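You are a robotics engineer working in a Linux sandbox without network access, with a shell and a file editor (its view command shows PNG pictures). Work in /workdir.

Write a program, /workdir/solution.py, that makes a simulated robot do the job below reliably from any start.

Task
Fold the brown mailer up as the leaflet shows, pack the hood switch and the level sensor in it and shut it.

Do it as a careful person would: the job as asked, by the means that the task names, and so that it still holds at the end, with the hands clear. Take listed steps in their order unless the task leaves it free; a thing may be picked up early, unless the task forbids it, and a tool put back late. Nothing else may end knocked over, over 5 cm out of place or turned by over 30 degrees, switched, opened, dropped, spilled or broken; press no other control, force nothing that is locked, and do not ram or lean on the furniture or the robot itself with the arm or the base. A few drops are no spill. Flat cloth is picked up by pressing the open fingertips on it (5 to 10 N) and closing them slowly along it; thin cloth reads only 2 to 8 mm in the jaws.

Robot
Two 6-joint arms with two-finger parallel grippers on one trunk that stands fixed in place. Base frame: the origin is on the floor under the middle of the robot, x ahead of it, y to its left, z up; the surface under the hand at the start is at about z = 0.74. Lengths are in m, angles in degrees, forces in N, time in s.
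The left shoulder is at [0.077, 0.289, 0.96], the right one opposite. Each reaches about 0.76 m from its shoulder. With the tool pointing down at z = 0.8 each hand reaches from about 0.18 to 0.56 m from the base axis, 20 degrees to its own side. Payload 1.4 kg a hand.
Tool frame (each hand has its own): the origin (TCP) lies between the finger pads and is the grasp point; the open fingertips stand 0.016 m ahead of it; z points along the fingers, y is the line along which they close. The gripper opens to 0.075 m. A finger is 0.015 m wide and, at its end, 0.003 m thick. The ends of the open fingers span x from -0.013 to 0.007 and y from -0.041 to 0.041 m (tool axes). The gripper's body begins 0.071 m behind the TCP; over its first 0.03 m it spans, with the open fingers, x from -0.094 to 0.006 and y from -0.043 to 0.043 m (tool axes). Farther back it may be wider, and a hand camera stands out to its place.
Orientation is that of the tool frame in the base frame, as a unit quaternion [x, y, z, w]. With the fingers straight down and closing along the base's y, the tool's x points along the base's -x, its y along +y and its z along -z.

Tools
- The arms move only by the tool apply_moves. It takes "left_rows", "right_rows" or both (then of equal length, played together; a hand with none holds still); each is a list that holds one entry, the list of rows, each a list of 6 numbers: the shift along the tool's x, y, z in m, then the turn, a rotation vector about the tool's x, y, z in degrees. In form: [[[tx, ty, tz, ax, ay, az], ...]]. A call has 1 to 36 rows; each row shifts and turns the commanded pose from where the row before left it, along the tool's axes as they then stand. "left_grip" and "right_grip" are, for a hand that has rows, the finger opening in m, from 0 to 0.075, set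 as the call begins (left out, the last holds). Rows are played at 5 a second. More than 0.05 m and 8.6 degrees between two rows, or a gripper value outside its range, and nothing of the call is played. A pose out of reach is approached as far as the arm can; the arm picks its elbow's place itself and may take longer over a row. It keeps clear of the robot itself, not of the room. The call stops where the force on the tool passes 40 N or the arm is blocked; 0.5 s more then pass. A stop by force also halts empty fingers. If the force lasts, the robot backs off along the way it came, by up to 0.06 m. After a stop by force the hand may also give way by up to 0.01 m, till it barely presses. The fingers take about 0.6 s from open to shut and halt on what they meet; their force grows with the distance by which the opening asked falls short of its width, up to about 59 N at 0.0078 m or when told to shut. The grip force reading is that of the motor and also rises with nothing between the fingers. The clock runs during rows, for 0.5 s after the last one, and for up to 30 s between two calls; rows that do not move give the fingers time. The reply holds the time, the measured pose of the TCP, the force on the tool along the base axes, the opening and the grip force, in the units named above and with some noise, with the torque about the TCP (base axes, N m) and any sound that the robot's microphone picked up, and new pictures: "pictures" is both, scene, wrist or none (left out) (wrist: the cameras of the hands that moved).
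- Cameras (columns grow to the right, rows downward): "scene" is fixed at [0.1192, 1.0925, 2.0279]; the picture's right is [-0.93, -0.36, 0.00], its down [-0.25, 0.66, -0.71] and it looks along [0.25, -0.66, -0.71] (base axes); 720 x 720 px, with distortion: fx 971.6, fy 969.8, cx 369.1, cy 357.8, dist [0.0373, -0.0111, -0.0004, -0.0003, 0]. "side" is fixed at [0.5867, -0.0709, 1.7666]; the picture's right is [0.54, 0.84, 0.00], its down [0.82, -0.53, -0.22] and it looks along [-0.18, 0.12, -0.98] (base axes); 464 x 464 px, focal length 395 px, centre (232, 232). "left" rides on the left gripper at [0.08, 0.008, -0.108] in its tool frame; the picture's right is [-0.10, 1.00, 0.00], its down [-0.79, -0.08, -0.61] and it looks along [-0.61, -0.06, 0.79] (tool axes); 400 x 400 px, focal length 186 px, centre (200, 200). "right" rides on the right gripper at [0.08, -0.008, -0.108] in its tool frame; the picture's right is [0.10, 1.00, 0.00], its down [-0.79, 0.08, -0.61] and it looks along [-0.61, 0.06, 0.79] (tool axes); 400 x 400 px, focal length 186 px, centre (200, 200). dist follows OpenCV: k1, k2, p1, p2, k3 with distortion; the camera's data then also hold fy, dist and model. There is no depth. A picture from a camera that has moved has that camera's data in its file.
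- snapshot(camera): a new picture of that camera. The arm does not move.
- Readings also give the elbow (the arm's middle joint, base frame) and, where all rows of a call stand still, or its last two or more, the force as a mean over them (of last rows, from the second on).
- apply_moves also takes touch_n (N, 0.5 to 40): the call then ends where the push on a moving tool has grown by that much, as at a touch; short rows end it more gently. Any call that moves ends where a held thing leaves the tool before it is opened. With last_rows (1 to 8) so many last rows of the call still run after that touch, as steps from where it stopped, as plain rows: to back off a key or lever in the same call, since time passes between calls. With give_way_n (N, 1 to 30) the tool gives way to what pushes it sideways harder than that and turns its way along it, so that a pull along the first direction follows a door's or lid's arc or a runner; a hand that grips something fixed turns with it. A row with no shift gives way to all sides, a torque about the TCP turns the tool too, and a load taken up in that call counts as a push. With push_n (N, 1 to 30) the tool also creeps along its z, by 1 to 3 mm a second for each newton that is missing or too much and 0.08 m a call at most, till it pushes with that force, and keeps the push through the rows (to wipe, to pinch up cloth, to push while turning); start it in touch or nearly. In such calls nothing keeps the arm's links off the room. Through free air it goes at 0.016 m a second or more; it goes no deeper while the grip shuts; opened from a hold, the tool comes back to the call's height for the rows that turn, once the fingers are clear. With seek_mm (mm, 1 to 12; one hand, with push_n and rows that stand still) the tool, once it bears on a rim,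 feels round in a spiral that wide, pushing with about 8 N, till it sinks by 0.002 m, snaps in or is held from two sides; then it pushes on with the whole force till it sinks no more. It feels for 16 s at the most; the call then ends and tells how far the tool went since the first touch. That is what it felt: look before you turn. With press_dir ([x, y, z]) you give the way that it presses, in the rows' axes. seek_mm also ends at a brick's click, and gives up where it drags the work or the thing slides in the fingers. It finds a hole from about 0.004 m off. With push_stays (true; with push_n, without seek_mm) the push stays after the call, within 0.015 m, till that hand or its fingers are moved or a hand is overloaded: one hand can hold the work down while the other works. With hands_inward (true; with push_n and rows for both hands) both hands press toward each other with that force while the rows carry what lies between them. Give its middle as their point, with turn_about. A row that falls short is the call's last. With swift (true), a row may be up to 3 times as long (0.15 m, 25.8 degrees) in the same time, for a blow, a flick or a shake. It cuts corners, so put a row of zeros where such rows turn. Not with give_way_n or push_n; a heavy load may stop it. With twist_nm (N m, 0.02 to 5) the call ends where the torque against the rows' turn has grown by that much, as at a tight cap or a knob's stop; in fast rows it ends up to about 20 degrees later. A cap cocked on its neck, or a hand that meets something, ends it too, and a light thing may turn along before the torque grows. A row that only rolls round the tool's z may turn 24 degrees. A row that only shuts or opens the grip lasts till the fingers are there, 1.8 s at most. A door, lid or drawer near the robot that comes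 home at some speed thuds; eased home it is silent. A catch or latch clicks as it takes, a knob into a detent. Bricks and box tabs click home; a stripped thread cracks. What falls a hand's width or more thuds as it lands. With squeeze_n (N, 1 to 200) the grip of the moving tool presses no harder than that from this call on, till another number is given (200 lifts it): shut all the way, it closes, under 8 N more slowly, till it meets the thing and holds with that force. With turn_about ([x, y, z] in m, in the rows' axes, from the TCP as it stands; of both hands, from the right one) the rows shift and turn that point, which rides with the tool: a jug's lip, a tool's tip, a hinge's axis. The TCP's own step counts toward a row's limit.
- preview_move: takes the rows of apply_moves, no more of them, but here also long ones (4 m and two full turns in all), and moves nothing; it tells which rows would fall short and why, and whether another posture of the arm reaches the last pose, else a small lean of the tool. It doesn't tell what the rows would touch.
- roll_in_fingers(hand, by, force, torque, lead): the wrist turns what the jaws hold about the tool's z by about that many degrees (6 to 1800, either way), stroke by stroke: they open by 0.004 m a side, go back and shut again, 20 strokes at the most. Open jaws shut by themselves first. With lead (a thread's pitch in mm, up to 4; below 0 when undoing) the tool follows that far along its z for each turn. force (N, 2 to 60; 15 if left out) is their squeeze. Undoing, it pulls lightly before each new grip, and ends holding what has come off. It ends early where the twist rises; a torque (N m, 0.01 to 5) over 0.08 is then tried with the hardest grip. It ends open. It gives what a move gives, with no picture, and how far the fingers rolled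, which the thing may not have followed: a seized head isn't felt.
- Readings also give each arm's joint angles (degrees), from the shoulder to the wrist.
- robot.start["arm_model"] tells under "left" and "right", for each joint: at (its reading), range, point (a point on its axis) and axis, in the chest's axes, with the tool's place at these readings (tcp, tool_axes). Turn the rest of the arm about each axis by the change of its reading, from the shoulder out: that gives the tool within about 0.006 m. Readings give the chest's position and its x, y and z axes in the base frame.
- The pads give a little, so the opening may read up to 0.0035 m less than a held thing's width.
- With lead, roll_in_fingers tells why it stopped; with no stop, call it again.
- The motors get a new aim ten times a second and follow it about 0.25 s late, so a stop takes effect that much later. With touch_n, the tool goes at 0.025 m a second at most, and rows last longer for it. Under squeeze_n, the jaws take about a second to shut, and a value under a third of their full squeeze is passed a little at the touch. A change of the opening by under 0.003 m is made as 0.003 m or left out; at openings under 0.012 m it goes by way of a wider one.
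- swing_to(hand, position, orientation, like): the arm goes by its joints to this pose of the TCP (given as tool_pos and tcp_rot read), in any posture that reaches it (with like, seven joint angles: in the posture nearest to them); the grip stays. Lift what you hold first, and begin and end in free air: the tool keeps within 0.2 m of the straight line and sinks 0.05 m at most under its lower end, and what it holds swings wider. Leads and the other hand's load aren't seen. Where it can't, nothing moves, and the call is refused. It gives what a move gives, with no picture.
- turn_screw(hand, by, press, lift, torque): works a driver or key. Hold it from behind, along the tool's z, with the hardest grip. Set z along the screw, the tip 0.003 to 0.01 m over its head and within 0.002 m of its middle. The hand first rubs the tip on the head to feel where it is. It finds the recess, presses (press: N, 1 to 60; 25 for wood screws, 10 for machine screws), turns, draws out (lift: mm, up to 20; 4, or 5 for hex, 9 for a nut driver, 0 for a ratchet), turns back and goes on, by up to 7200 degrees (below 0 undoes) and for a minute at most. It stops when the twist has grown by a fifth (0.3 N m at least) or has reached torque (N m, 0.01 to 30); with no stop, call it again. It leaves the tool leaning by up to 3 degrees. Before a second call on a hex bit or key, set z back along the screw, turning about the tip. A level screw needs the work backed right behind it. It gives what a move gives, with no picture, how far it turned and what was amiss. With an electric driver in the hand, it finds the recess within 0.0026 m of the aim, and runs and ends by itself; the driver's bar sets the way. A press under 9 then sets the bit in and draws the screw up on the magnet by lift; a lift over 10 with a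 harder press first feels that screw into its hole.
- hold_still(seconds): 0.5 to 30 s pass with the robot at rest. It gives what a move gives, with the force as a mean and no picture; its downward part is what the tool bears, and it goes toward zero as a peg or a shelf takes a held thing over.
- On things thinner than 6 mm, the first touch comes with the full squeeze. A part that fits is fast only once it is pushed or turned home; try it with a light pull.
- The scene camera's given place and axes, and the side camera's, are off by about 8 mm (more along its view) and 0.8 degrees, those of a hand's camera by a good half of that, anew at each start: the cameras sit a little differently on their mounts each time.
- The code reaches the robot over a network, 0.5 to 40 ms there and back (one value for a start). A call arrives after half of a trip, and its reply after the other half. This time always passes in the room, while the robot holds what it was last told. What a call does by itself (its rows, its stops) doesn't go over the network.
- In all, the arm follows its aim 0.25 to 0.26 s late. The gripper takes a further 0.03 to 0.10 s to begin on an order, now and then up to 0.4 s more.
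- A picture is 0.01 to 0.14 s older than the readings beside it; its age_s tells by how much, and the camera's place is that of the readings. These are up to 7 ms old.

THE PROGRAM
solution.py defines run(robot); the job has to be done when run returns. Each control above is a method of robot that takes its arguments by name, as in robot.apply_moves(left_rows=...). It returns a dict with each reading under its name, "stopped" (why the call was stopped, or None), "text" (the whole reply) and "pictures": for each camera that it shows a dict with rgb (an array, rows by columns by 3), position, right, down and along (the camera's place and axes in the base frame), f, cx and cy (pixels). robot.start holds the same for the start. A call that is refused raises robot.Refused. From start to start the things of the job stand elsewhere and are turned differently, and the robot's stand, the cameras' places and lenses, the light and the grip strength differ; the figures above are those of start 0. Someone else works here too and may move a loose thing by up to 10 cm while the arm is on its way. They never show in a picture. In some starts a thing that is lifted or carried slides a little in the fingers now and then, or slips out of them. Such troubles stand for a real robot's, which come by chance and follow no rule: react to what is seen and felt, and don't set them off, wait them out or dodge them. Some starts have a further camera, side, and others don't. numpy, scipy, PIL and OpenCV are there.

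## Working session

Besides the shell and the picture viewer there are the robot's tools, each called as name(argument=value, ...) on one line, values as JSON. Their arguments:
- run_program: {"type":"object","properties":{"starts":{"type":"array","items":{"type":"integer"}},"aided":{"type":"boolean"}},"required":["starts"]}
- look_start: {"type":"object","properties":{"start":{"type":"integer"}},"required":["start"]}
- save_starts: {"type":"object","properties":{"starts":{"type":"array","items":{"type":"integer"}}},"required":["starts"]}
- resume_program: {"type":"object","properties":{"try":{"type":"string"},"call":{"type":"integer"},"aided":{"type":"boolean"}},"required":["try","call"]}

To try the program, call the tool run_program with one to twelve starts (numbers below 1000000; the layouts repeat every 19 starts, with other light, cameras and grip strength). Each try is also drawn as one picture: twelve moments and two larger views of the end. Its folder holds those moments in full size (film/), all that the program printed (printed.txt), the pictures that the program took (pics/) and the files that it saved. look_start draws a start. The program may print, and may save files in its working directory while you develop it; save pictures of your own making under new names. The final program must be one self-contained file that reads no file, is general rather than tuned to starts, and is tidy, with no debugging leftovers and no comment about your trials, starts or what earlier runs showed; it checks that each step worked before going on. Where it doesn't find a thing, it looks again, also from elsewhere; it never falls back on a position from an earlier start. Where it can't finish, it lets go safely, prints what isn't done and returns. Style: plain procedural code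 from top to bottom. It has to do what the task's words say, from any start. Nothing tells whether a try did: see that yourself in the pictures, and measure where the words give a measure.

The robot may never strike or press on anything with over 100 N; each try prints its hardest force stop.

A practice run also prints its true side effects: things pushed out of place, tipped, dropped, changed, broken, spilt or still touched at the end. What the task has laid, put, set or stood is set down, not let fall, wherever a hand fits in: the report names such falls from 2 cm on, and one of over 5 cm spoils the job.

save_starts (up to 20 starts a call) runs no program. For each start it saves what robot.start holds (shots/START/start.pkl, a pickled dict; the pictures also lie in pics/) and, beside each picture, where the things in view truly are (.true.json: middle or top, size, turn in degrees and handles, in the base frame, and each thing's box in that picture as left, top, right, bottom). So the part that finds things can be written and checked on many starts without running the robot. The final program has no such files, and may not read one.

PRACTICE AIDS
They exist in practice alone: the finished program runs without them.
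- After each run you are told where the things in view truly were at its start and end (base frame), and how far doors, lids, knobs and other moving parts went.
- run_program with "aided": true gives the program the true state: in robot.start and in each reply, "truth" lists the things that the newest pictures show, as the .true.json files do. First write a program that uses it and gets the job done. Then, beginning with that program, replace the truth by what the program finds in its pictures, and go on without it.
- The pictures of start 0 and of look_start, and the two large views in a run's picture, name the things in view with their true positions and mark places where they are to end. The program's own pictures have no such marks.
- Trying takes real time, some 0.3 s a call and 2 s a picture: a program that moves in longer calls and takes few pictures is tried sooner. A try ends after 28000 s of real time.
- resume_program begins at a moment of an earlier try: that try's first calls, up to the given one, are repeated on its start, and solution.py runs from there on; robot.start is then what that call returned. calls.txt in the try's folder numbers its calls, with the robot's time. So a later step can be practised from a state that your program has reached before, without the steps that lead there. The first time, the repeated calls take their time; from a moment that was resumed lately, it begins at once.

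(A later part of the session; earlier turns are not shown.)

run_program(starts=[152,153,154,155,156,157,158,159,160,161,162,163])

```text
start 152: the program ran to its end; ended at 879 s after 534 calls; force stops 0; side effects: none; picture: runs/127_start152/film.png
truly, at the start (base frame, m): brown mailer middle [0.441, -0.029, 0.741], turned -88.0 degrees; hood switch middle [0.491, 0.303, 0.748], turned -63.0 degrees; brown mailer inside top [0.445, -0.029, 0.743], turned -88.0 degrees; level sensor middle [0.547, -0.329, 0.748], turned -83.0 degrees; brown mailer right front ear middle [0.37, -0.138, 0.741], turned to -0.0 degrees (shut 90.0, open 0.0); brown mailer left inner wall middle [0.436, 0.147, 0.741], turned to -0.0 degrees (shut 90.0, open 0.0); brown mailer left wall top middle [0.437, 0.117, 0.741], turned to -0.0 degrees (shut 90.0, open 0.0); brown mailer left front ear middle [0.363, 0.074, 0.741], turned to -0.0 degrees (shut 90.0, open 0.0); brown mailer left outer wall middle [0.438, 0.087, 0.741], turned to -0.0 degrees (shut 90.0, open 0.0); brown mailer front wall middle [0.365, -0.032, 0.741], turned to 0.0 degrees (shut 90.0, open 0.0); brown mailer right outer wall middle [0.445, -0.145, 0.741], turned to -0.0 degrees (shut 90.0, open 0.0); brown mailer right wall top middle [0.446, -0.176, 0.741], turned to -0.0 degrees (shut 90.0, open 0.0); brown mailer right inner wall middle [0.447, -0.206, 0.741], turned to -0.0 degrees (shut 90.0, open 0.0); brown mailer left back ear middle [0.513, 0.079, 0.741], turned to 0.0 degrees (shut 90.0, open 0.0); brown mailer right back ear middle [0.52, -0.133, 0.741], turned to 0.0 degrees (shut 90.0, open 0.0); brown mailer back wall middle [0.518, -0.027, 0.741], turned to -0.0 degrees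 (shut 90.0, open 0.0)
truly, at the end (base frame, m): brown mailer middle [0.401, 0.044, 0.742], turned -100.0 degrees; brown mailer inside top [0.405, 0.043, 0.743], turned -100.0 degrees; level sensor middle [0.388, 0.019, 0.751], turned -41.0 degrees; brown mailer right wall top middle [0.385, -0.04, 0.797], turned to 83.7 degrees (shut 90.0, open 0.0); brown mailer left wall top middle [0.416, 0.128, 0.796], turned to 94.8 degrees (shut 90.0, open 0.0); brown mailer right outer wall middle [0.385, -0.043, 0.769], turned to 89.5 degrees (shut 90.0, open 0.0); brown mailer right front ear middle [0.358, -0.035, 0.768], turned to 89.5 degrees (shut 90.0, open 0.0); brown mailer right lid wing middle [0.388, -0.032, 0.775], turned to 89.6 degrees (shut 90.0, open 0.0); brown mailer right inner wall middle [0.386, -0.036, 0.771], turned to 95.5 degrees (shut 90.0, open 0.0); brown mailer left outer wall middle [0.417, 0.131, 0.769], turned to 89.5 degrees (shut 90.0, open 0.0); brown mailer left lid wing middle [0.416, 0.12, 0.775], turned to 88.9 degrees (shut 90.0, open 0.0); brown mailer left front ear middle [0.388, 0.133, 0.768], turned to 89.4 degrees (shut 90.0, open 0.0); brown mailer left inner wall middle [0.415, 0.124, 0.769], turned to 84.4 degrees (shut 90.0, open 0.0); brown mailer left back ear middle [0.443, 0.123, 0.767], turned to 89.5 degrees (shut 90.0, open 0.0); brown mailer lid middle [0.401, 0.044, 0.794], turned to 91.4 degrees (shut 90.0, open 0.0); brown mailer tuck flap middle [0.355, 0.052, 0.768], turned to 88.2 degrees (shut 90.0, open 0.0)
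truly, parts that move: brown mailer right front ear turns from 90 (shut) to 0 (open) degrees: -0 at the start, -27.9 to 165.9 on the way, 89.5 at the end; brown mailer left inner wall turns from 90 (shut) to 0 (open) degrees: -0 at the start, -0 to 108.2 on the way, 84.4 at the end; brown mailer left wall top turns from 90 (shut) to 0 (open) degrees: -0 at the start, -0 to 98.8 on the way, 94.8 at the end; brown mailer left front ear turns from 90 (shut) to 0 (open) degrees: -0 at the start, -28.8 to 148.1 on the way, 89.4 at the end; brown mailer left outer wall turns from 90 (shut) to 0 (open) degrees: -0 at the start, -0 to 90.5 on the way, 89.5 at the end; brown mailer front wall turns from 90 (shut) to 0 (open) degrees: 0 at the start, 0 to 92.8 on the way, 89.3 at the end; brown mailer right outer wall turns from 90 (shut) to 0 (open) degrees: -0 at the start, -0 to 90.6 on the way, 89.5 at the end; brown mailer right wall top turns from 90 (shut) to 0 (open) degrees: -0 at the start, -0 to 84.8 on the way, 83.7 at the end
The mailer is folded, packed and shut.

start 153: the program ran to its end; ended at 805 s after 498 calls; force stops 0; side effects: none; picture: runs/127_start153/film.png
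truly, at the start (base frame, m): brown mailer middle [0.371, -0.105, 0.741], turned -101.0 degrees; hood switch middle [0.504, 0.081, 0.748], turned -116.0 degrees; brown mailer inside top [0.375, -0.106, 0.743], turned -101.0 degrees; level sensor middle [0.373, -0.487, 0.748], turned -95.0 degrees; brown mailer right inner wall middle [0.337, -0.278, 0.741], turned to -0.0 degrees (shut 90.0, open 0.0); brown mailer right wall top middle [0.343, -0.249, 0.741], turned to -0.0 degrees (shut 90.0, open 0.0); brown mailer right outer wall middle [0.349, -0.219, 0.741], turned to -0.0 degrees (shut 90.0, open 0.0); brown mailer right front ear middle [0.277, -0.194, 0.741], turned to -0.0 degrees (shut 90.0, open 0.0); brown mailer right back ear middle [0.424, -0.224, 0.741], turned to 0.0 degrees (shut 90.0, open 0.0); brown mailer front wall middle [0.297, -0.09, 0.741], turned to 0.0 degrees (shut 90.0, open 0.0); brown mailer right lid wing middle [0.501, -0.229, 0.741], turned to 0.0 degrees (shut 90.0, open 0.0); brown mailer back wall middle [0.447, -0.12, 0.741], turned to -0.0 degrees (shut 90.0, open 0.0); brown mailer lid middle [0.52, -0.134, 0.741], turned to -0.0 degrees (shut 90.0, open 0.0); brown mailer left front ear middle [0.319, 0.014, 0.741], turned to -0.0 degrees (shut 90.0, open 0.0); brown mailer left outer wall middle [0.394, 0.009, 0.741], turned to -0.0 degrees (shut 90.0, open 0.0); brown mailer left back ear middle [0.466, -0.015, 0.741], turned to 0.0 degrees (shut 90.0, open 0.0)
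truly, at the end (base frame, m): brown mailer middle [0.398, 0.046, 0.741], turned -102.0 degrees; hood switch middle [0.395, 0.08, 0.751], turned 171.0 degrees; brown mailer inside top [0.402, 0.045, 0.743], turned -102.0 degrees; level sensor middle [0.385, 0.023, 0.751], turned -44.0 degrees; brown mailer left wall top middle [0.416, 0.129, 0.796], turned to 94.0 degrees (shut 90.0, open 0.0); brown mailer right wall top middle [0.38, -0.038, 0.797], turned to 90.1 degrees (shut 90.0, open 0.0); brown mailer left outer wall middle [0.416, 0.132, 0.769], turned to 89.5 degrees (shut 90.0, open 0.0); brown mailer right outer wall middle [0.379, -0.041, 0.769], turned to 89.5 degrees (shut 90.0, open 0.0); brown mailer right front ear middle [0.352, -0.031, 0.768], turned to 89.4 degrees (shut 90.0, open 0.0); brown mailer left lid wing middle [0.415, 0.121, 0.775], turned to 90.1 degrees (shut 90.0, open 0.0); brown mailer left front ear middle [0.388, 0.135, 0.768], turned to 89.4 degrees (shut 90.0, open 0.0); brown mailer right lid wing middle [0.383, -0.03, 0.775], turned to 90.5 degrees (shut 90.0, open 0.0); brown mailer left inner wall middle [0.415, 0.125, 0.769], turned to 85.3 degrees (shut 90.0, open 0.0); brown mailer right inner wall middle [0.38, -0.034, 0.77], turned to 89.2 degrees (shut 90.0, open 0.0); brown mailer left back ear middle [0.442, 0.123, 0.767], turned to 89.7 degrees (shut 90.0, open 0.0); brown mailer right back ear middle [0.406, -0.043, 0.767], turned to 89.4 degrees (shut 90.0, open 0.0)
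truly, parts that move: brown mailer right inner wall turns from 90 (shut) to 0 (open) degrees: -0 at the start, -0 to 111.2 on the way, 89.2 at the end; brown mailer right wall top turns from 90 (shut) to 0 (open) degrees: -0 at the start, -0 to 97.3 on the way, 90.1 at the end; brown mailer right outer wall turns from 90 (shut) to 0 (open) degrees: -0 at the start, -0 to 90.5 on the way, 89.5 at the end; brown mailer right front ear turns from 90 (shut) to 0 (open) degrees: -0 at the start, -27.9 to 157 on the way, 89.4 at the end; brown mailer right back ear turns from 90 (shut) to 0 (open) degrees: 0 at the start, -29.1 to 171.2 on the way, 89.4 at the end; brown mailer front wall turns from 90 (shut) to 0 (open) degrees: 0 at the start, 0 to 92.9 on the way, 89.3 at the end; brown mailer right lid wing turns from 90 (shut) to 0 (open) degrees: 0 at the start, -1.4 to 171 on the way, 90.5 at the end; brown mailer back wall turns from 90 (shut) to 0 (open) degrees: -0 at the start, -0 to 147.3 on the way, 91.1 at the end
The mailer is folded, packed and shut.

start 154: the program ran to its end; ended at 849 s after 514 calls; force stops 0; side effects: none; picture: runs/127_start154/film.png
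truly, at the start (base frame, m): brown mailer middle [0.433, -0.058, 0.741], turned -134.0 degrees; hood switch middle [0.63, 0.282, 0.748], turned -123.0 degrees; brown mailer inside top [0.436, -0.061, 0.743], turned -134.0 degrees; level sensor middle [0.444, -0.333, 0.748], turned -134.0 degrees; brown mailer right lid wing middle [0.475, -0.233, 0.741], turned to 0.0 degrees (shut 90.0, open 0.0); brown mailer right inner wall middle [0.31, -0.185, 0.741], turned to -0.0 degrees (shut 90.0, open 0.0); brown mailer right back ear middle [0.413, -0.187, 0.741], turned to 0.0 degrees (shut 90.0, open 0.0); brown mailer right wall top middle [0.331, -0.164, 0.741], turned to -0.0 degrees (shut 90.0, open 0.0)
truly, at the end (base frame, m): brown mailer middle [0.396, 0.039, 0.741], turned -103.0 degrees; hood switch middle [0.414, 0.076, 0.751], turned -13.0 degrees; brown mailer inside top [0.4, 0.038, 0.743], turned -103.0 degrees; level sensor middle [0.387, 0.012, 0.751], turned -163.0 degrees; brown mailer left wall top middle [0.415, 0.122, 0.796], turned to 94.1 degrees (shut 90.0, open 0.0); brown mailer right wall top middle [0.377, -0.044, 0.797], turned to 86.3 degrees (shut 90.0, open 0.0); brown mailer left outer wall middle [0.416, 0.125, 0.769], turned to 89.5 degrees (shut 90.0, open 0.0); brown mailer right outer wall middle [0.376, -0.047, 0.769], turned to 89.5 degrees (shut 90.0, open 0.0); brown mailer left front ear middle [0.388, 0.129, 0.768], turned to 89.4 degrees (shut 90.0, open 0.0); brown mailer left lid wing middle [0.415, 0.114, 0.775], turned to 90.0 degrees (shut 90.0, open 0.0); brown mailer right front ear middle [0.349, -0.037, 0.768], turned to 89.4 degrees (shut 90.0, open 0.0); brown mailer right lid wing middle [0.38, -0.036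, 0.775], turned to 90.0 degrees (shut 90.0, open 0.0); brown mailer left inner wall middle [0.414, 0.119, 0.769], turned to 85.2 degrees (shut 90.0, open 0.0); brown mailer right inner wall middle [0.378, -0.04, 0.77], turned to 92.9 degrees (shut 90.0, open 0.0); brown mailer left back ear middle [0.442, 0.116, 0.767], turned to 89.4 degrees (shut 90.0, open 0.0); brown mailer right back ear middle [0.403, -0.05, 0.767], turned to 89.6 degrees (shut 90.0, open 0.0)
truly, parts that move: brown mailer right lid wing turns from 90 (shut) to 0 (open) degrees: 0 at the start, -13.4 to 163.9 on the way, 90 at the end; brown mailer right inner wall turns from 90 (shut) to 0 (open) degrees: -0 at the start, -0 to 106.6 on the way, 92.9 at the end; brown mailer right back ear turns from 90 (shut) to 0 (open) degrees: 0 at the start, -30.3 to 169.1 on the way, 89.6 at the end; brown mailer right wall top turns from 90 (shut) to 0 (open) degrees: -0 at the start, -0 to 94 on the way, 86.3 at the end; brown mailer right outer wall turns from 90 (shut) to 0 (open) degrees: -0 at the start, -0 to 90.8 on the way, 89.5 at the end; brown mailer right front ear turns from 90 (shut) to 0 (open) degrees: -0 at the start, -27.8 to 146.7 on the way, 89.4 at the end; brown mailer front wall turns from 90 (shut) to 0 (open) degrees: 0 at the start, 0 to 92.9 on the way, 89.3 at the end; brown mailer left front ear turns from 90 (shut) to 0 (open) degrees: -0 at the start, -29.5 to 150.3 on the way, 89.4 at the end
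The mailer is folded, packed and shut.

start 155: the program ran to its end; ended at 863 s after 535 calls; force stops 0; side effects: none; picture: runs/127_start155/film.png
truly, at the start (base frame, m): brown mailer middle [0.43, 0.027, 0.741], turned -111.0 degrees; hood switch middle [0.494, 0.356, 0.748], turned -81.0 degrees; brown mailer inside top [0.434, 0.026, 0.743], turned -111.0 degrees; level sensor middle [0.462, -0.303, 0.748], turned -89.0 degrees; brown mailer right inner wall middle [0.366, -0.137, 0.741], turned to -0.0 degrees (shut 90.0, open 0.0); brown mailer right wall top middle [0.377, -0.11, 0.741], turned to -0.0 degrees (shut 90.0, open 0.0); brown mailer right outer wall middle [0.388, -0.081, 0.741], turned to -0.0 degrees (shut 90.0, open 0.0); brown mailer front wall middle [0.36, 0.055, 0.741], turned to 0.0 degrees (shut 90.0, open 0.0); brown mailer left front ear middle [0.399, 0.153, 0.741], turned to -0.0 degrees (shut 90.0, open 0.0); brown mailer right front ear middle [0.322, -0.044, 0.741], turned to -0.0 degrees (shut 90.0, open 0.0); brown mailer right back ear middle [0.462, -0.099, 0.741], turned to 0.0 degrees (shut 90.0, open 0.0); brown mailer left outer wall middle [0.473, 0.135, 0.741], turned to -0.0 degrees (shut 90.0, open 0.0); brown mailer left wall top middle [0.484, 0.164, 0.741], turned to -0.0 degrees (shut 90.0, open 0.0); brown mailer right lid wing middle [0.536, -0.118, 0.741], turned to 0.0 degrees (shut 90.0, open 0.0); brown mailer left inner wall middle [0.495, 0.192, 0.741], turned to -0.0 degrees (shut 90.0, open 0.0); brown mailer back wall middle [0.502, -0.001, 0.741], turned to -0.0 degrees (shut 90.0, open 0.0)
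truly, at the end (base frame, m): brown mailer middle [0.399, -0.047, 0.742], turned -80.0 degrees; hood switch middle [0.39, -0.016, 0.751], turned -169.0 degrees; brown mailer inside top [0.403, -0.046, 0.743], turned -80.0 degrees; level sensor middle [0.399, -0.076, 0.752], turned -21.0 degrees; brown mailer left wall top middle [0.384, 0.037, 0.797], turned to 89.6 degrees (shut 90.0, open 0.0); brown mailer right wall top middle [0.413, -0.131, 0.796], turned to 94.9 degrees (shut 90.0, open 0.0); brown mailer left outer wall middle [0.384, 0.04, 0.769], turned to 89.5 degrees (shut 90.0, open 0.0); brown mailer left front ear middle [0.357, 0.032, 0.768], turned to 89.4 degrees (shut 90.0, open 0.0); brown mailer right outer wall middle [0.414, -0.134, 0.769], turned to 89.5 degrees (shut 90.0, open 0.0); brown mailer left lid wing middle [0.387, 0.029, 0.775], turned to 90.9 degrees (shut 90.0, open 0.0); brown mailer left inner wall middle [0.385, 0.033, 0.77], turned to 89.6 degrees (shut 90.0, open 0.0); brown mailer right front ear middle [0.386, -0.136, 0.768], turned to 89.4 degrees (shut 90.0, open 0.0); brown mailer right lid wing middle [0.413, -0.123, 0.775], turned to 89.2 degrees (shut 90.0, open 0.0); brown mailer right inner wall middle [0.413, -0.127, 0.769], turned to 84.4 degrees (shut 90.0, open 0.0); brown mailer left back ear middle [0.411, 0.042, 0.767], turned to 89.4 degrees (shut 90.0, open 0.0); brown mailer right back ear middle [0.44, -0.126, 0.767], turned to 89.4 degrees (shut 90.0, open 0.0)
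truly, parts that move: brown mailer right inner wall turns from 90 (shut) to 0 (open) degrees: -0 at the start, -0 to 104.3 on the way, 84.4 at the end; brown mailer right wall top turns from 90 (shut) to 0 (open) degrees: -0 at the start, -0 to 99 on the way, 94.9 at the end; brown mailer right outer wall turns from 90 (shut) to 0 (open) degrees: -0 at the start, -0 to 90.5 on the way, 89.5 at the end; brown mailer front wall turns from 90 (shut) to 0 (open) degrees: 0 at the start, 0 to 92.9 on the way, 89.3 at the end; brown mailer left front ear turns from 90 (shut) to 0 (open) degrees: -0 at the start, -28.6 to 158.9 on the way, 89.4 at the end; brown mailer right front ear turns from 90 (shut) to 0 (open) degrees: -0 at the start, -29 to 152.9 on the way, 89.4 at the end; brown mailer right back ear turns from 90 (shut) to 0 (open) degrees: 0 at the start, -26.2 to 170.6 on the way, 89.4 at the end; brown mailer left outer wall turns from 90 (shut) to 0 (open) degrees: -0 at the start, -0 to 90.5 on the way, 89.5 at the end
The mailer is folded, packed and shut.

start 156: the program ran to its end; ended at 827 s after 505 calls; force stops 0; side effects: none; picture: runs/127_start156/film.png
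truly, at the start (base frame, m): brown mailer middle [0.389, -0.049, 0.741], turned -107.0 degrees; hood switch middle [0.437, 0.308, 0.748], turned -85.0 degrees; brown mailer inside top [0.393, -0.05, 0.743], turned -107.0 degrees; level sensor middle [0.439, -0.324, 0.748], turned -68.0 degrees; brown mailer left front ear middle [0.348, 0.074, 0.741], turned to -0.0 degrees (shut 90.0, open 0.0); brown mailer left outer wall middle [0.423, 0.062, 0.741], turned to -0.0 degrees (shut 90.0, open 0.0); brown mailer left wall top middle [0.431, 0.091, 0.741], turned to -0.0 degrees (shut 90.0, open 0.0); brown mailer left inner wall middle [0.44, 0.12, 0.741], turned to -0.0 degrees (shut 90.0, open 0.0); brown mailer front wall middle [0.316, -0.027, 0.741], turned to 0.0 degrees (shut 90.0, open 0.0); brown mailer right front ear middle [0.287, -0.129, 0.741], turned to -0.0 degrees (shut 90.0, open 0.0); brown mailer left back ear middle [0.492, 0.031, 0.741], turned to 0.0 degrees (shut 90.0, open 0.0); brown mailer right outer wall middle [0.356, -0.16, 0.741], turned to -0.0 degrees (shut 90.0, open 0.0); brown mailer right wall top middle [0.347, -0.19, 0.741], turned to -0.0 degrees (shut 90.0, open 0.0); brown mailer back wall middle [0.463, -0.071, 0.741], turned to -0.0 degrees (shut 90.0, open 0.0); brown mailer right inner wall middle [0.339, -0.219, 0.741], turned to -0.0 degrees (shut 90.0, open 0.0); brown mailer right back ear middle [0.431, -0.172, 0.741], turned to 0.0 degrees (shut 90.0, open 0.0)
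truly, at the end (base frame, m): brown mailer middle [0.398, 0.022, 0.741], turned -103.0 degrees; hood switch middle [0.41, 0.054, 0.751], turned -14.0 degrees; brown mailer inside top [0.401, 0.021, 0.743], turned -103.0 degrees; level sensor middle [0.383, -0.008, 0.751], turned -44.0 degrees; brown mailer left wall top middle [0.417, 0.105, 0.796], turned to 94.8 degrees (shut 90.0, open 0.0); brown mailer right wall top middle [0.378, -0.061, 0.797], turned to 87.8 degrees (shut 90.0, open 0.0); brown mailer left outer wall middle [0.418, 0.108, 0.769], turned to 89.5 degrees (shut 90.0, open 0.0); brown mailer right outer wall middle [0.377, -0.064, 0.769], turned to 89.5 degrees (shut 90.0, open 0.0); brown mailer left lid wing middle [0.416, 0.097, 0.775], turned to 89.3 degrees (shut 90.0, open 0.0); brown mailer left front ear middle [0.389, 0.111, 0.768], turned to 89.4 degrees (shut 90.0, open 0.0); brown mailer right front ear middle [0.351, -0.054, 0.768], turned to 89.4 degrees (shut 90.0, open 0.0); brown mailer right lid wing middle [0.381, -0.053, 0.775], turned to 89.0 degrees (shut 90.0, open 0.0); brown mailer left inner wall middle [0.416, 0.101, 0.769], turned to 84.5 degrees (shut 90.0, open 0.0); brown mailer right inner wall middle [0.379, -0.057, 0.77], turned to 91.4 degrees (shut 90.0, open 0.0); brown mailer left back ear middle [0.443, 0.099, 0.767], turned to 89.4 degrees (shut 90.0, open 0.0); brown mailer right back ear middle [0.405, -0.067, 0.767], turned to 89.4 degrees (shut 90.0, open 0.0)
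truly, parts that move: brown mailer left front ear turns from 90 (shut) to 0 (open) degrees: -0 at the start, -28.8 to 154.3 on the way, 89.4 at the end; brown mailer left outer wall turns from 90 (shut) to 0 (open) degrees: -0 at the start, -0 to 90.5 on the way, 89.5 at the end; brown mailer left wall top turns from 90 (shut) to 0 (open) degrees: -0 at the start, -0 to 98.9 on the way, 94.8 at the end; brown mailer left inner wall turns from 90 (shut) to 0 (open) degrees: -0 at the start, -0 to 111 on the way, 84.5 at the end; brown mailer front wall turns from 90 (shut) to 0 (open) degrees: 0 at the start, 0 to 92.9 on the way, 89.3 at the end; brown mailer right front ear turns from 90 (shut) to 0 (open) degrees: -0 at the start, -26.6 to 165 on the way, 89.4 at the end; brown mailer left back ear turns from 90 (shut) to 0 (open) degrees: 0 at the start, -26 to 171.9 on the way, 89.4 at the end; brown mailer right outer wall turns from 90 (shut) to 0 (open) degrees: -0 at the start, -0 to 90.6 on the way, 89.5 at the end
The mailer is folded, packed and shut.

start 157: the program ran to its end; ended at 845 s after 514 calls; force stops 0; side effects: none; picture: runs/127_start157/film.png
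truly, at the start (base frame, m): brown mailer middle [0.377, 0.068, 0.741], turned -86.0 degrees; hood switch middle [0.514, 0.283, 0.748], turned -94.0 degrees; brown mailer inside top [0.381, 0.068, 0.743], turned -86.0 degrees; level sensor middle [0.358, -0.316, 0.748], turned -127.0 degrees; brown mailer right inner wall middle [0.389, -0.109, 0.741], turned to -0.0 degrees (shut 90.0, open 0.0); brown mailer right front ear middle [0.31, -0.043, 0.741], turned to -0.0 degrees (shut 90.0, open 0.0); brown mailer right wall top middle [0.387, -0.079, 0.741], turned to -0.0 degrees (shut 90.0, open 0.0); brown mailer right outer wall middle [0.385, -0.048, 0.741], turned to -0.0 degrees (shut 90.0, open 0.0); brown mailer right back ear middle [0.459, -0.033, 0.741], turned to 0.0 degrees (shut 90.0, open 0.0); brown mailer front wall middle [0.301, 0.063, 0.741], turned to 0.0 degrees (shut 90.0, open 0.0); brown mailer back wall middle [0.454, 0.073, 0.741], turned to -0.0 degrees (shut 90.0, open 0.0); brown mailer right lid wing middle [0.535, -0.019, 0.741], turned to 0.0 degrees (shut 90.0, open 0.0); brown mailer lid middle [0.529, 0.078, 0.741], turned to -0.0 degrees (shut 90.0, open 0.0); brown mailer left front ear middle [0.295, 0.169, 0.741], turned to -0.0 degrees (shut 90.0, open 0.0); brown mailer left inner wall middle [0.366, 0.244, 0.741], turned to -0.0 degrees (shut 90.0, open 0.0); brown mailer left outer wall middle [0.37, 0.184, 0.741], turned to -0.0 degrees (shut 90.0, open 0.0)
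truly, at the end (base frame, m): brown mailer middle [0.396, -0.02, 0.741], turned -72.0 degrees; hood switch middle [0.394, 0.017, 0.751], turned 20.0 degrees; brown mailer inside top [0.399, -0.018, 0.743], turned -72.0 degrees; level sensor middle [0.402, -0.053, 0.751], turned -137.0 degrees; brown mailer left wall top middle [0.369, 0.062, 0.797], turned to 89.5 degrees (shut 90.0, open 0.0); brown mailer right wall top middle [0.422, -0.101, 0.796], turned to 91.8 degrees (shut 90.0, open 0.0); brown mailer left outer wall middle [0.368, 0.065, 0.769], turned to 89.5 degrees (shut 90.0, open 0.0); brown mailer left front ear middle [0.343, 0.053, 0.768], turned to 89.4 degrees (shut 90.0, open 0.0); brown mailer left lid wing middle [0.373, 0.054, 0.775], turned to 90.2 degrees (shut 90.0, open 0.0); brown mailer left inner wall middle [0.371, 0.058, 0.77], turned to 89.8 degrees (shut 90.0, open 0.0); brown mailer right outer wall middle [0.423, -0.104, 0.769], turned to 89.5 degrees (shut 90.0, open 0.0); brown mailer right lid wing middle [0.421, -0.093, 0.775], turned to 88.8 degrees (shut 90.0, open 0.0); brown mailer right front ear middle [0.395, -0.109, 0.768], turned to 89.4 degrees (shut 90.0, open 0.0); brown mailer right inner wall middle [0.421, -0.097, 0.77], turned to 87.5 degrees (shut 90.0, open 0.0); brown mailer left back ear middle [0.395, 0.07, 0.767], turned to 89.4 degrees (shut 90.0, open 0.0); brown mailer right back ear middle [0.448, -0.092, 0.767], turned to 89.4 degrees (shut 90.0, open 0.0)
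truly, parts that move: brown mailer right inner wall turns from 90 (shut) to 0 (open) degrees: -0 at the start, -0 to 99.8 on the way, 87.5 at the end; brown mailer right front ear turns from 90 (shut) to 0 (open) degrees: -0 at the start, -28.4 to 151.3 on the way, 89.4 at the end; brown mailer right wall top turns from 90 (shut) to 0 (open) degrees: -0 at the start, -0 to 99 on the way, 91.8 at the end; brown mailer right outer wall turns from 90 (shut) to 0 (open) degrees: -0 at the start, -0 to 90.5 on the way, 89.5 at the end; brown mailer right back ear turns from 90 (shut) to 0 (open) degrees: 0 at the start, -16.4 to 172 on the way, 89.4 at the end; brown mailer front wall turns from 90 (shut) to 0 (open) degrees: 0 at the start, 0 to 92.9 on the way, 89.3 at the end; brown mailer back wall turns from 90 (shut) to 0 (open) degrees: -0 at the start, -0 to 143.3 on the way, 91.1 at the end; brown mailer right lid wing turns from 90 (shut) to 0 (open) degrees: 0 at the start, -3 to 162.1 on the way, 88.8 at the end
trying again, since the hinge "right wing" stands at only 84 degrees
The mailer is folded, packed and shut.

start 158: the program ran to its end; ended at 812 s after 498 calls; force stops 0; side effects: none; picture: runs/127_start158/film.png
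truly, at the start (base frame, m): brown mailer middle [0.443, 0.048, 0.741], turned -52.0 degrees; hood switch middle [0.443, 0.412, 0.748], turned -104.0 degrees; brown mailer inside top [0.446, 0.05, 0.743], turned -52.0 degrees; level sensor middle [0.597, -0.2, 0.748], turned -77.0 degrees; brown mailer front wall middle [0.383, 0.001, 0.741], turned to 0.0 degrees (shut 90.0, open 0.0); brown mailer right front ear middle [0.45, -0.082, 0.741], turned to -0.0 degrees (shut 90.0, open 0.0); brown mailer left inner wall middle [0.334, 0.187, 0.741], turned to -0.0 degrees (shut 90.0, open 0.0); brown mailer left wall top middle [0.352, 0.163, 0.741], turned to -0.0 degrees (shut 90.0, open 0.0); brown mailer left front ear middle [0.319, 0.085, 0.741], turned to -0.0 degrees (shut 90.0, open 0.0); brown mailer left outer wall middle [0.372, 0.139, 0.741], turned to -0.0 degrees (shut 90.0, open 0.0); brown mailer left back ear middle [0.437, 0.178, 0.741], turned to 0.0 degrees (shut 90.0, open 0.0); brown mailer right outer wall middle [0.515, -0.043, 0.741], turned to -0.0 degrees (shut 90.0, open 0.0); brown mailer right wall top middle [0.534, -0.068, 0.741], turned to -0.0 degrees (shut 90.0, open 0.0); brown mailer right inner wall middle [0.553, -0.091, 0.741], turned to -0.0 degrees (shut 90.0, open 0.0); brown mailer back wall middle [0.504, 0.095, 0.741], turned to -0.0 degrees (shut 90.0, open 0.0); brown mailer left lid wing middle [0.503, 0.218, 0.741], turned to 0.0 degrees (shut 90.0, open 0.0)
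truly, at the end (base frame, m): brown mailer middle [0.399, -0.021, 0.741], turned -75.0 degrees; hood switch middle [0.382, 0.009, 0.751], turned -160.0 degrees; level sensor middle [0.396, -0.044, 0.751], turned -14.0 degrees; brown mailer right wall top middle [0.421, -0.103, 0.796], turned to 94.8 degrees (shut 90.0, open 0.0); brown mailer left wall top middle [0.376, 0.062, 0.796], turned to 93.4 degrees (shut 90.0, open 0.0); brown mailer right outer wall middle [0.422, -0.106, 0.769], turned to 89.5 degrees (shut 90.0, open 0.0); brown mailer right lid wing middle [0.42, -0.095, 0.775], turned to 89.4 degrees (shut 90.0, open 0.0); brown mailer right inner wall middle [0.42, -0.099, 0.769], turned to 84.4 degrees (shut 90.0, open 0.0); brown mailer left outer wall middle [0.375, 0.065, 0.769], turned to 89.5 degrees (shut 90.0, open 0.0); brown mailer left front ear middle [0.349, 0.054, 0.768], turned to 89.4 degrees (shut 90.0, open 0.0); brown mailer left lid wing middle [0.38, 0.054, 0.775], turned to 90.4 degrees (shut 90.0, open 0.0); brown mailer left inner wall middle [0.377, 0.058, 0.769], turned to 85.8 degrees (shut 90.0, open 0.0); brown mailer right back ear middle [0.448, -0.095, 0.767], turned to 89.5 degrees (shut 90.0, open 0.0); brown mailer left back ear middle [0.403, 0.069, 0.767], turned to 89.4 degrees (shut 90.0, open 0.0); brown mailer lid middle [0.399, -0.021, 0.794], turned to 91.5 degrees (shut 90.0, open 0.0); brown mailer tuck flap middle [0.354, -0.033, 0.768], turned to 88.0 degrees (shut 90.0, open 0.0)
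truly, parts that move: brown mailer front wall turns from 90 (shut) to 0 (open) degrees: 0 at the start, 0 to 92.9 on the way, 89.3 at the end; brown mailer right front ear turns from 90 (shut) to 0 (open) degrees: -0 at the start, -28.7 to 154.6 on the way, 89.4 at the end; brown mailer left inner wall turns from 90 (shut) to 0 (open) degrees: -0 at the start, -0 to 107.4 on the way, 85.8 at the end; brown mailer left wall top turns from 90 (shut) to 0 (open) degrees: -0 at the start, -0 to 98.1 on the way, 93.4 at the end; brown mailer left front ear turns from 90 (shut) to 0 (open) degrees: -0 at the start, -26.4 to 151.5 on the way, 89.4 at the end; brown mailer left outer wall turns from 90 (shut) to 0 (open) degrees: -0 at the start, -0 to 90.5 on the way, 89.5 at the end; brown mailer left back ear turns from 90 (shut) to 0 (open) degrees: 0 at the start, -28 to 169.3 on the way, 89.4 at the end; brown mailer right outer wall turns from 90 (shut) to 0 (open) degrees: -0 at the start, -0 to 90.5 on the way, 89.5 at the end
The mailer is folded, packed and shut.

start 159: the program ran to its end; ended at 885 s after 541 calls; force stops 0; side effects: none; picture: runs/127_start159/film.png
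truly, at the start (base frame, m): brown mailer middle [0.466, 0.094, 0.741], turned -124.0 degrees; hood switch middle [0.555, 0.365, 0.748], turned -69.0 degrees; brown mailer inside top [0.47, 0.092, 0.743], turned -124.0 degrees; level sensor middle [0.519, -0.227, 0.748], turned -107.0 degrees; brown mailer left front ear middle [0.464, 0.224, 0.741], turned to -0.0 degrees (shut 90.0, open 0.0)
truly, at the end (base frame, m): brown mailer middle [0.399, -0.038, 0.741], turned -80.0 degrees; hood switch middle [0.394, 0.0, 0.751], turned 9.0 degrees; brown mailer inside top [0.403, -0.037, 0.743], turned -80.0 degrees; level sensor middle [0.401, -0.065, 0.751], turned -140.0 degrees; brown mailer right wall top middle [0.414, -0.122, 0.796], turned to 94.8 degrees (shut 90.0, open 0.0); brown mailer left wall top middle [0.385, 0.046, 0.796], turned to 90.7 degrees (shut 90.0, open 0.0); brown mailer right outer wall middle [0.414, -0.125, 0.769], turned to 89.5 degrees (shut 90.0, open 0.0); brown mailer right front ear middle [0.386, -0.126, 0.768], turned to 89.4 degrees (shut 90.0, open 0.0); brown mailer right lid wing middle [0.413, -0.113, 0.775], turned to 92.4 degrees (shut 90.0, open 0.0); brown mailer left outer wall middle [0.384, 0.05, 0.769], turned to 89.5 degrees (shut 90.0, open 0.0); brown mailer right inner wall middle [0.413, -0.118, 0.769], turned to 84.4 degrees (shut 90.0, open 0.0); brown mailer left front ear middle [0.357, 0.042, 0.768], turned to 89.4 degrees (shut 90.0, open 0.0); brown mailer left lid wing middle [0.387, 0.039, 0.775], turned to 88.9 degrees (shut 90.0, open 0.0); brown mailer left inner wall middle [0.386, 0.043, 0.77], turned to 88.6 degrees (shut 90.0, open 0.0); brown mailer right back ear middle [0.44, -0.117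, 0.767], turned to 89.7 degrees (shut 90.0, open 0.0); brown mailer left back ear middle [0.412, 0.051, 0.767], turned to 89.4 degrees (shut 90.0, open 0.0)
truly, parts that move: brown mailer left front ear turns from 90 (shut) to 0 (open) degrees: -0 at the start, -28.4 to 151.2 on the way, 89.4 at the end; brown mailer front wall turns from 90 (shut) to 0 (open) degrees: 0 at the start, 0 to 92.8 on the way, 89.3 at the end; brown mailer right front ear turns from 90 (shut) to 0 (open) degrees: -0 at the start, -29.5 to 145.2 on the way, 89.4 at the end; brown mailer right inner wall turns from 90 (shut) to 0 (open) degrees: -0 at the start, -0 to 103.6 on the way, 84.4 at the end; brown mailer right wall top turns from 90 (shut) to 0 (open) degrees: -0 at the start, -0 to 99 on the way, 94.8 at the end; brown mailer right outer wall turns from 90 (shut) to 0 (open) degrees: -0 at the start, -0 to 90.5 on the way, 89.5 at the end; brown mailer right back ear turns from 90 (shut) to 0 (open) degrees: 0 at the start, -27.1 to 172 on the way, 89.7 at the end; brown mailer left outer wall turns from 90 (shut) to 0 (open) degrees: -0 at the start, -0 to 90.6 on the way, 89.5 at the end
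trying again, since a flap has caught on a wall
The mailer is folded, packed and shut.

start 160: the program ran to its end; ended at 826 s after 505 calls; force stops 0; side effects: none; picture: runs/127_start160/film.png
truly, at the start (base frame, m): brown mailer middle [0.309, -0.019, 0.741], turned -100.0 degrees; hood switch middle [0.293, 0.318, 0.748], turned -94.0 degrees; brown mailer inside top [0.313, -0.02, 0.743], turned -100.0 degrees; level sensor middle [0.37, -0.275, 0.748], turned -117.0 degrees; brown mailer left front ear middle [0.252, 0.098, 0.741], turned to -0.0 degrees (shut 90.0, open 0.0); brown mailer left outer wall middle [0.328, 0.095, 0.741], turned to -0.0 degrees (shut 90.0, open 0.0); brown mailer front wall middle [0.234, -0.007, 0.741], turned to 0.0 degrees (shut 90.0, open 0.0); brown mailer left wall top middle [0.333, 0.125, 0.741], turned to -0.0 degrees (shut 90.0, open 0.0); brown mailer right front ear middle [0.217, -0.112, 0.741], turned to -0.0 degrees (shut 90.0, open 0.0); brown mailer left inner wall middle [0.338, 0.155, 0.741], turned to -0.0 degrees (shut 90.0, open 0.0); brown mailer right outer wall middle [0.29, -0.134, 0.741], turned to -0.0 degrees (shut 90.0, open 0.0); brown mailer right wall top middle [0.285, -0.164, 0.741], turned to -0.0 degrees (shut 90.0, open 0.0); brown mailer right inner wall middle [0.28, -0.194, 0.741], turned to -0.0 degrees (shut 90.0, open 0.0); brown mailer left back ear middle [0.4, 0.073, 0.741], turned to 0.0 degrees (shut 90.0, open 0.0); brown mailer right back ear middle [0.365, -0.136, 0.741], turned to 0.0 degrees (shut 90.0, open 0.0); brown mailer back wall middle [0.384, -0.032, 0.741], turned to -0.0 degrees (shut 90.0, open 0.0)
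truly, at the end (base frame, m): brown mailer middle [0.393, 0.048, 0.741], turned -103.0 degrees; hood switch middle [0.393, 0.082, 0.751], turned 171.0 degrees; brown mailer inside top [0.397, 0.047, 0.743], turned -103.0 degrees; level sensor middle [0.387, 0.023, 0.751], turned -162.0 degrees; brown mailer left wall top middle [0.412, 0.131, 0.796], turned to 94.0 degrees (shut 90.0, open 0.0); brown mailer right wall top middle [0.374, -0.035, 0.797], turned to 89.3 degrees (shut 90.0, open 0.0); brown mailer left outer wall middle [0.412, 0.134, 0.769], turned to 89.5 degrees (shut 90.0, open 0.0); brown mailer right outer wall middle [0.373, -0.039, 0.769], turned to 89.5 degrees (shut 90.0, open 0.0); brown mailer right front ear middle [0.347, -0.029, 0.768], turned to 89.4 degrees (shut 90.0, open 0.0); brown mailer left lid wing middle [0.411, 0.122, 0.775], turned to 90.0 degrees (shut 90.0, open 0.0); brown mailer left front ear middle [0.384, 0.137, 0.768], turned to 89.4 degrees (shut 90.0, open 0.0); brown mailer right lid wing middle [0.377, -0.028, 0.775], turned to 88.9 degrees (shut 90.0, open 0.0); brown mailer left inner wall middle [0.411, 0.127, 0.769], turned to 85.2 degrees (shut 90.0, open 0.0); brown mailer right inner wall middle [0.375, -0.032, 0.77], turned to 90.0 degrees (shut 90.0, open 0.0); brown mailer left back ear middle [0.438, 0.125, 0.767], turned to 89.4 degrees (shut 90.0, open 0.0); brown mailer right back ear middle [0.401, -0.041, 0.767], turned to 89.5 degrees (shut 90.0, open 0.0)
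truly, parts that move: brown mailer left front ear turns from 90 (shut) to 0 (open) degrees: -0 at the start, -29.6 to 154.4 on the way, 89.4 at the end; brown mailer left outer wall turns from 90 (shut) to 0 (open) degrees: -0 at the start, -0 to 90.5 on the way, 89.5 at the end; brown mailer front wall turns from 90 (shut) to 0 (open) degrees: 0 at the start, 0 to 92.9 on the way, 89.3 at the end; brown mailer left wall top turns from 90 (shut) to 0 (open) degrees: -0 at the start, -0 to 99 on the way, 94 at the end; brown mailer right front ear turns from 90 (shut) to 0 (open) degrees: -0 at the start, -27.6 to 165.6 on the way, 89.4 at the end; brown mailer left inner wall turns from 90 (shut) to 0 (open) degrees: -0 at the start, -0.1 to 107.3 on the way, 85.2 at the end; brown mailer right outer wall turns from 90 (shut) to 0 (open) degrees: -0 at the start, -0 to 90.6 on the way, 89.5 at the end; brown mailer right wall top turns from 90 (shut) to 0 (open) degrees: -0 at the start, -0 to 94.7 on the way, 89.3 at the end
The mailer is folded, packed and shut.

start 161: the program ran to its end; ended at 826 s after 504 calls; force stops 0; side effects: none; picture: runs/127_start161/film.png
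truly, at the start (base frame, m): brown mailer middle [0.463, -0.087, 0.741], turned -104.0 degrees; hood switch middle [0.57, 0.149, 0.748], turned -113.0 degrees; brown mailer inside top [0.467, -0.088, 0.743], turned -104.0 degrees; level sensor middle [0.437, -0.504, 0.748], turned -78.0 degrees; brown mailer right inner wall middle [0.421, -0.259, 0.741], turned to -0.0 degrees (shut 90.0, open 0.0); brown mailer right front ear middle [0.365, -0.172, 0.741], turned to -0.0 degrees (shut 90.0, open 0.0); brown mailer right wall top middle [0.428, -0.23, 0.741], turned to -0.0 degrees (shut 90.0, open 0.0); brown mailer right outer wall middle [0.436, -0.2, 0.741], turned to -0.0 degrees (shut 90.0, open 0.0); brown mailer right back ear middle [0.511, -0.208, 0.741], turned to 0.0 degrees (shut 90.0, open 0.0); brown mailer front wall middle [0.389, -0.069, 0.741], turned to 0.0 degrees (shut 90.0, open 0.0); brown mailer back wall middle [0.537, -0.105, 0.741], turned to -0.0 degrees (shut 90.0, open 0.0); brown mailer right lid wing middle [0.588, -0.216, 0.741], turned to 0.0 degrees (shut 90.0, open 0.0); brown mailer left front ear middle [0.415, 0.034, 0.741], turned to -0.0 degrees (shut 90.0, open 0.0); brown mailer lid middle [0.61, -0.122, 0.741], turned to -0.0 degrees (shut 90.0, open 0.0); brown mailer left outer wall middle [0.49, 0.026, 0.741], turned to -0.0 degrees (shut 90.0, open 0.0); brown mailer left inner wall middle [0.504, 0.085, 0.741], turned to -0.0 degrees (shut 90.0, open 0.0)
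truly, at the end (base frame, m): brown mailer middle [0.395, 0.04, 0.742], turned -103.0 degrees; hood switch middle [0.4, 0.07, 0.751], turned 166.0 degrees; brown mailer inside top [0.399, 0.039, 0.743], turned -103.0 degrees; level sensor middle [0.387, 0.008, 0.752], turned 17.0 degrees; brown mailer left wall top middle [0.414, 0.123, 0.796], turned to 95.0 degrees (shut 90.0, open 0.0); brown mailer right wall top middle [0.377, -0.043, 0.796], turned to 92.4 degrees (shut 90.0, open 0.0); brown mailer left outer wall middle [0.415, 0.126, 0.769], turned to 89.5 degrees (shut 90.0, open 0.0); brown mailer left front ear middle [0.386, 0.129, 0.768], turned to 89.4 degrees (shut 90.0, open 0.0); brown mailer left lid wing middle [0.413, 0.115, 0.775], turned to 89.3 degrees (shut 90.0, open 0.0); brown mailer left inner wall middle [0.413, 0.12, 0.769], turned to 84.2 degrees (shut 90.0, open 0.0); brown mailer right outer wall middle [0.376, -0.046, 0.769], turned to 89.5 degrees (shut 90.0, open 0.0); brown mailer right front ear middle [0.349, -0.037, 0.768], turned to 89.4 degrees (shut 90.0, open 0.0); brown mailer right lid wing middle [0.379, -0.036, 0.775], turned to 88.8 degrees (shut 90.0, open 0.0); brown mailer left back ear middle [0.441, 0.117, 0.767], turned to 89.6 degrees (shut 90.0, open 0.0); brown mailer right inner wall middle [0.377, -0.039, 0.77], turned to 86.9 degrees (shut 90.0, open 0.0); brown mailer right back ear middle [0.403, -0.049, 0.767], turned to 89.5 degrees (shut 90.0, open 0.0)
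truly, parts that move: brown mailer right inner wall turns from 90 (shut) to 0 (open) degrees: -0 at the start, -0 to 104.8 on the way, 86.9 at the end; brown mailer right front ear turns from 90 (shut) to 0 (open) degrees: -0 at the start, -27 to 157.2 on the way, 89.4 at the end; brown mailer right wall top turns from 90 (shut) to 0 (open) degrees: -0 at the start, -0 to 97.9 on the way, 92.4 at the end; brown mailer right outer wall turns from 90 (shut) to 0 (open) degrees: -0 at the start, -0 to 90.5 on the way, 89.5 at the end; brown mailer right back ear turns from 90 (shut) to 0 (open) degrees: 0 at the start, -26.5 to 172 on the way, 89.5 at the end; brown mailer front wall turns from 90 (shut) to 0 (open) degrees: 0 at the start, 0 to 92.9 on the way, 89.3 at the end; brown mailer back wall turns from 90 (shut) to 0 (open) degrees: -0 at the start, -0 to 146.5 on the way, 91.1 at the end; brown mailer right lid wing turns from 90 (shut) to 0 (open) degrees: 0 at the start, -1.3 to 162.5 on the way, 88.8 at the end
The mailer is folded, packed and shut.

start 162: the program ran to its end; ended at 836 s after 511 calls; force stops 0; side effects: none; picture: runs/127_start162/film.png
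truly, at the start (base frame, m): brown mailer middle [0.408, -0.105, 0.741], turned -113.0 degrees; hood switch middle [0.495, 0.24, 0.748], turned -106.0 degrees; brown mailer inside top [0.412, -0.107, 0.743], turned -113.0 degrees; level sensor middle [0.458, -0.351, 0.748], turned -88.0 degrees; brown mailer right inner wall middle [0.34, -0.268, 0.741], turned to -0.0 degrees (shut 90.0, open 0.0); brown mailer right wall top middle [0.352, -0.241, 0.741], turned to -0.0 degrees (shut 90.0, open 0.0); brown mailer right outer wall middle [0.364, -0.212, 0.741], turned to -0.0 degrees (shut 90.0, open 0.0); brown mailer right back ear middle [0.437, -0.232, 0.741], turned to 0.0 degrees (shut 90.0, open 0.0); brown mailer right lid wing middle [0.511, -0.253, 0.741], turned to 0.0 degrees (shut 90.0, open 0.0); brown mailer right front ear middle [0.298, -0.174, 0.741], turned to -0.0 degrees (shut 90.0, open 0.0)
truly, at the end (base frame, m): brown mailer middle [0.398, 0.052, 0.742], turned -101.0 degrees; hood switch middle [0.395, 0.084, 0.751], turned 175.0 degrees; brown mailer inside top [0.402, 0.051, 0.743], turned -101.0 degrees; level sensor middle [0.382, 0.026, 0.752], turned -42.0 degrees; brown mailer left wall top middle [0.415, 0.135, 0.796], turned to 94.9 degrees (shut 90.0, open 0.0); brown mailer right wall top middle [0.382, -0.032, 0.796], turned to 90.7 degrees (shut 90.0, open 0.0); brown mailer left outer wall middle [0.416, 0.138, 0.769], turned to 89.5 degrees (shut 90.0, open 0.0); brown mailer right outer wall middle [0.381, -0.035, 0.769], turned to 89.5 degrees (shut 90.0, open 0.0); brown mailer left front ear middle [0.387, 0.141, 0.768], turned to 89.4 degrees (shut 90.0, open 0.0); brown mailer left lid wing middle [0.414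, 0.127, 0.775], turned to 90.2 degrees (shut 90.0, open 0.0); brown mailer right front ear middle [0.354, -0.026, 0.768], turned to 89.4 degrees (shut 90.0, open 0.0); brown mailer right lid wing middle [0.384, -0.024, 0.775], turned to 89.7 degrees (shut 90.0, open 0.0); brown mailer left inner wall middle [0.414, 0.131, 0.769], turned to 84.3 degrees (shut 90.0, open 0.0); brown mailer right inner wall middle [0.382, -0.028, 0.77], turned to 88.5 degrees (shut 90.0, open 0.0); brown mailer left back ear middle [0.442, 0.13, 0.767], turned to 89.4 degrees (shut 90.0, open 0.0); brown mailer right back ear middle [0.408, -0.037, 0.767], turned to 89.4 degrees (shut 90.0, open 0.0)
truly, parts that move: brown mailer right inner wall turns from 90 (shut) to 0 (open) degrees: -0 at the start, -0 to 107.7 on the way, 88.5 at the end; brown mailer right wall top turns from 90 (shut) to 0 (open) degrees: -0 at the start, -0 to 98.2 on the way, 90.7 at the end; brown mailer right outer wall turns from 90 (shut) to 0 (open) degrees: -0 at the start, -0 to 90.5 on the way, 89.5 at the end; brown mailer right back ear turns from 90 (shut) to 0 (open) degrees: 0 at the start, -29.2 to 172 on the way, 89.4 at the end; brown mailer right lid wing turns from 90 (shut) to 0 (open) degrees: 0 at the start, -1 to 162.9 on the way, 89.7 at the end; brown mailer right front ear turns from 90 (shut) to 0 (open) degrees: -0 at the start, -28.3 to 155.1 on the way, 89.4 at the end; brown mailer front wall turns from 90 (shut) to 0 (open) degrees: 0 at the start, 0 to 92.9 on the way, 89.3 at the end; brown mailer left front ear turns from 90 (shut) to 0 (open) degrees: -0 at the start, -28.9 to 145.4 on the way, 89.4 at the end
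The mailer is folded, packed and shut.

start 163: the program ran to its end; ended at 813 s after 492 calls; force stops 0; side effects: none; picture: runs/127_start163/film.png
truly, at the start (base frame, m): brown mailer middle [0.434, -0.189, 0.741], turned -66.0 degrees; hood switch middle [0.536, 0.177, 0.748], turned -87.0 degrees; brown mailer inside top [0.438, -0.187, 0.743], turned -66.0 degrees; level sensor middle [0.433, -0.431, 0.748], turned -124.0 degrees; brown mailer right front ear middle [0.409, -0.316, 0.741], turned to -0.0 degrees (shut 90.0, open 0.0); brown mailer front wall middle [0.365, -0.22, 0.741], turned to 0.0 degrees (shut 90.0, open 0.0); brown mailer right inner wall middle [0.506, -0.35, 0.741], turned to -0.0 degrees (shut 90.0, open 0.0); brown mailer right wall top middle [0.494, -0.323, 0.741], turned to -0.0 degrees (shut 90.0, open 0.0); brown mailer right outer wall middle [0.482, -0.295, 0.741], turned to -0.0 degrees (shut 90.0, open 0.0)
truly, at the end (base frame, m): brown mailer middle [0.393, 0.03, 0.741], turned -104.0 degrees; hood switch middle [0.406, 0.063, 0.751], turned -14.0 degrees; brown mailer inside top [0.397, 0.029, 0.743], turned -104.0 degrees; level sensor middle [0.38, 0.005, 0.751], turned -42.0 degrees; brown mailer right wall top middle [0.373, -0.053, 0.796], turned to 91.7 degrees (shut 90.0, open 0.0); brown mailer left wall top middle [0.413, 0.113, 0.796], turned to 94.2 degrees (shut 90.0, open 0.0); brown mailer right outer wall middle [0.372, -0.056, 0.769], turned to 89.5 degrees (shut 90.0, open 0.0); brown mailer left outer wall middle [0.414, 0.116, 0.769], turned to 89.5 degrees (shut 90.0, open 0.0); brown mailer right front ear middle [0.346, -0.046, 0.768], turned to 89.4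 degrees (shut 90.0, open 0.0); brown mailer right lid wing middle [0.376, -0.045, 0.775], turned to 89.9 degrees (shut 90.0, open 0.0); brown mailer left lid wing middle [0.413, 0.104, 0.775], turned to 89.7 degrees (shut 90.0, open 0.0); brown mailer left front ear middle [0.386, 0.119, 0.768], turned to 89.4 degrees (shut 90.0, open 0.0); brown mailer right inner wall middle [0.374, -0.049, 0.77], turned to 87.5 degrees (shut 90.0, open 0.0); brown mailer left inner wall middle [0.413, 0.109, 0.769], turned to 85.1 degrees (shut 90.0, open 0.0); brown mailer left back ear middle [0.44, 0.106, 0.767], turned to 89.4 degrees (shut 90.0, open 0.0); brown mailer right back ear middle [0.4, -0.059, 0.767], turned to 89.4 degrees (shut 90.0, open 0.0)
truly, parts that move: brown mailer right front ear turns from 90 (shut) to 0 (open) degrees: -0 at the start, -27.1 to 163.1 on the way, 89.4 at the end; brown mailer front wall turns from 90 (shut) to 0 (open) degrees: 0 at the start, 0 to 92.9 on the way, 89.3 at the end; brown mailer right inner wall turns from 90 (shut) to 0 (open) degrees: -0 at the start, -0 to 112.3 on the way, 87.5 at the end; brown mailer right wall top turns from 90 (shut) to 0 (open) degrees: -0 at the start, -0 to 98.6 on the way, 91.7 at the end; brown mailer right outer wall turns from 90 (shut) to 0 (open) degrees: -0 at the start, -0 to 90.5 on the way, 89.5 at the end; brown mailer left front ear turns from 90 (shut) to 0 (open) degrees: -0 at the start, -29.2 to 151.5 on the way, 89.4 at the end; brown mailer left outer wall turns from 90 (shut) to 0 (open) degrees: -0 at the start, -0 to 90.5 on the way, 89.5 at the end; brown mailer left wall top turns from 90 (shut) to 0 (open) degrees: -0 at the start, -0 to 98.6 on the way, 94.2 at the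 end
The mailer is folded, packed and shut.
```

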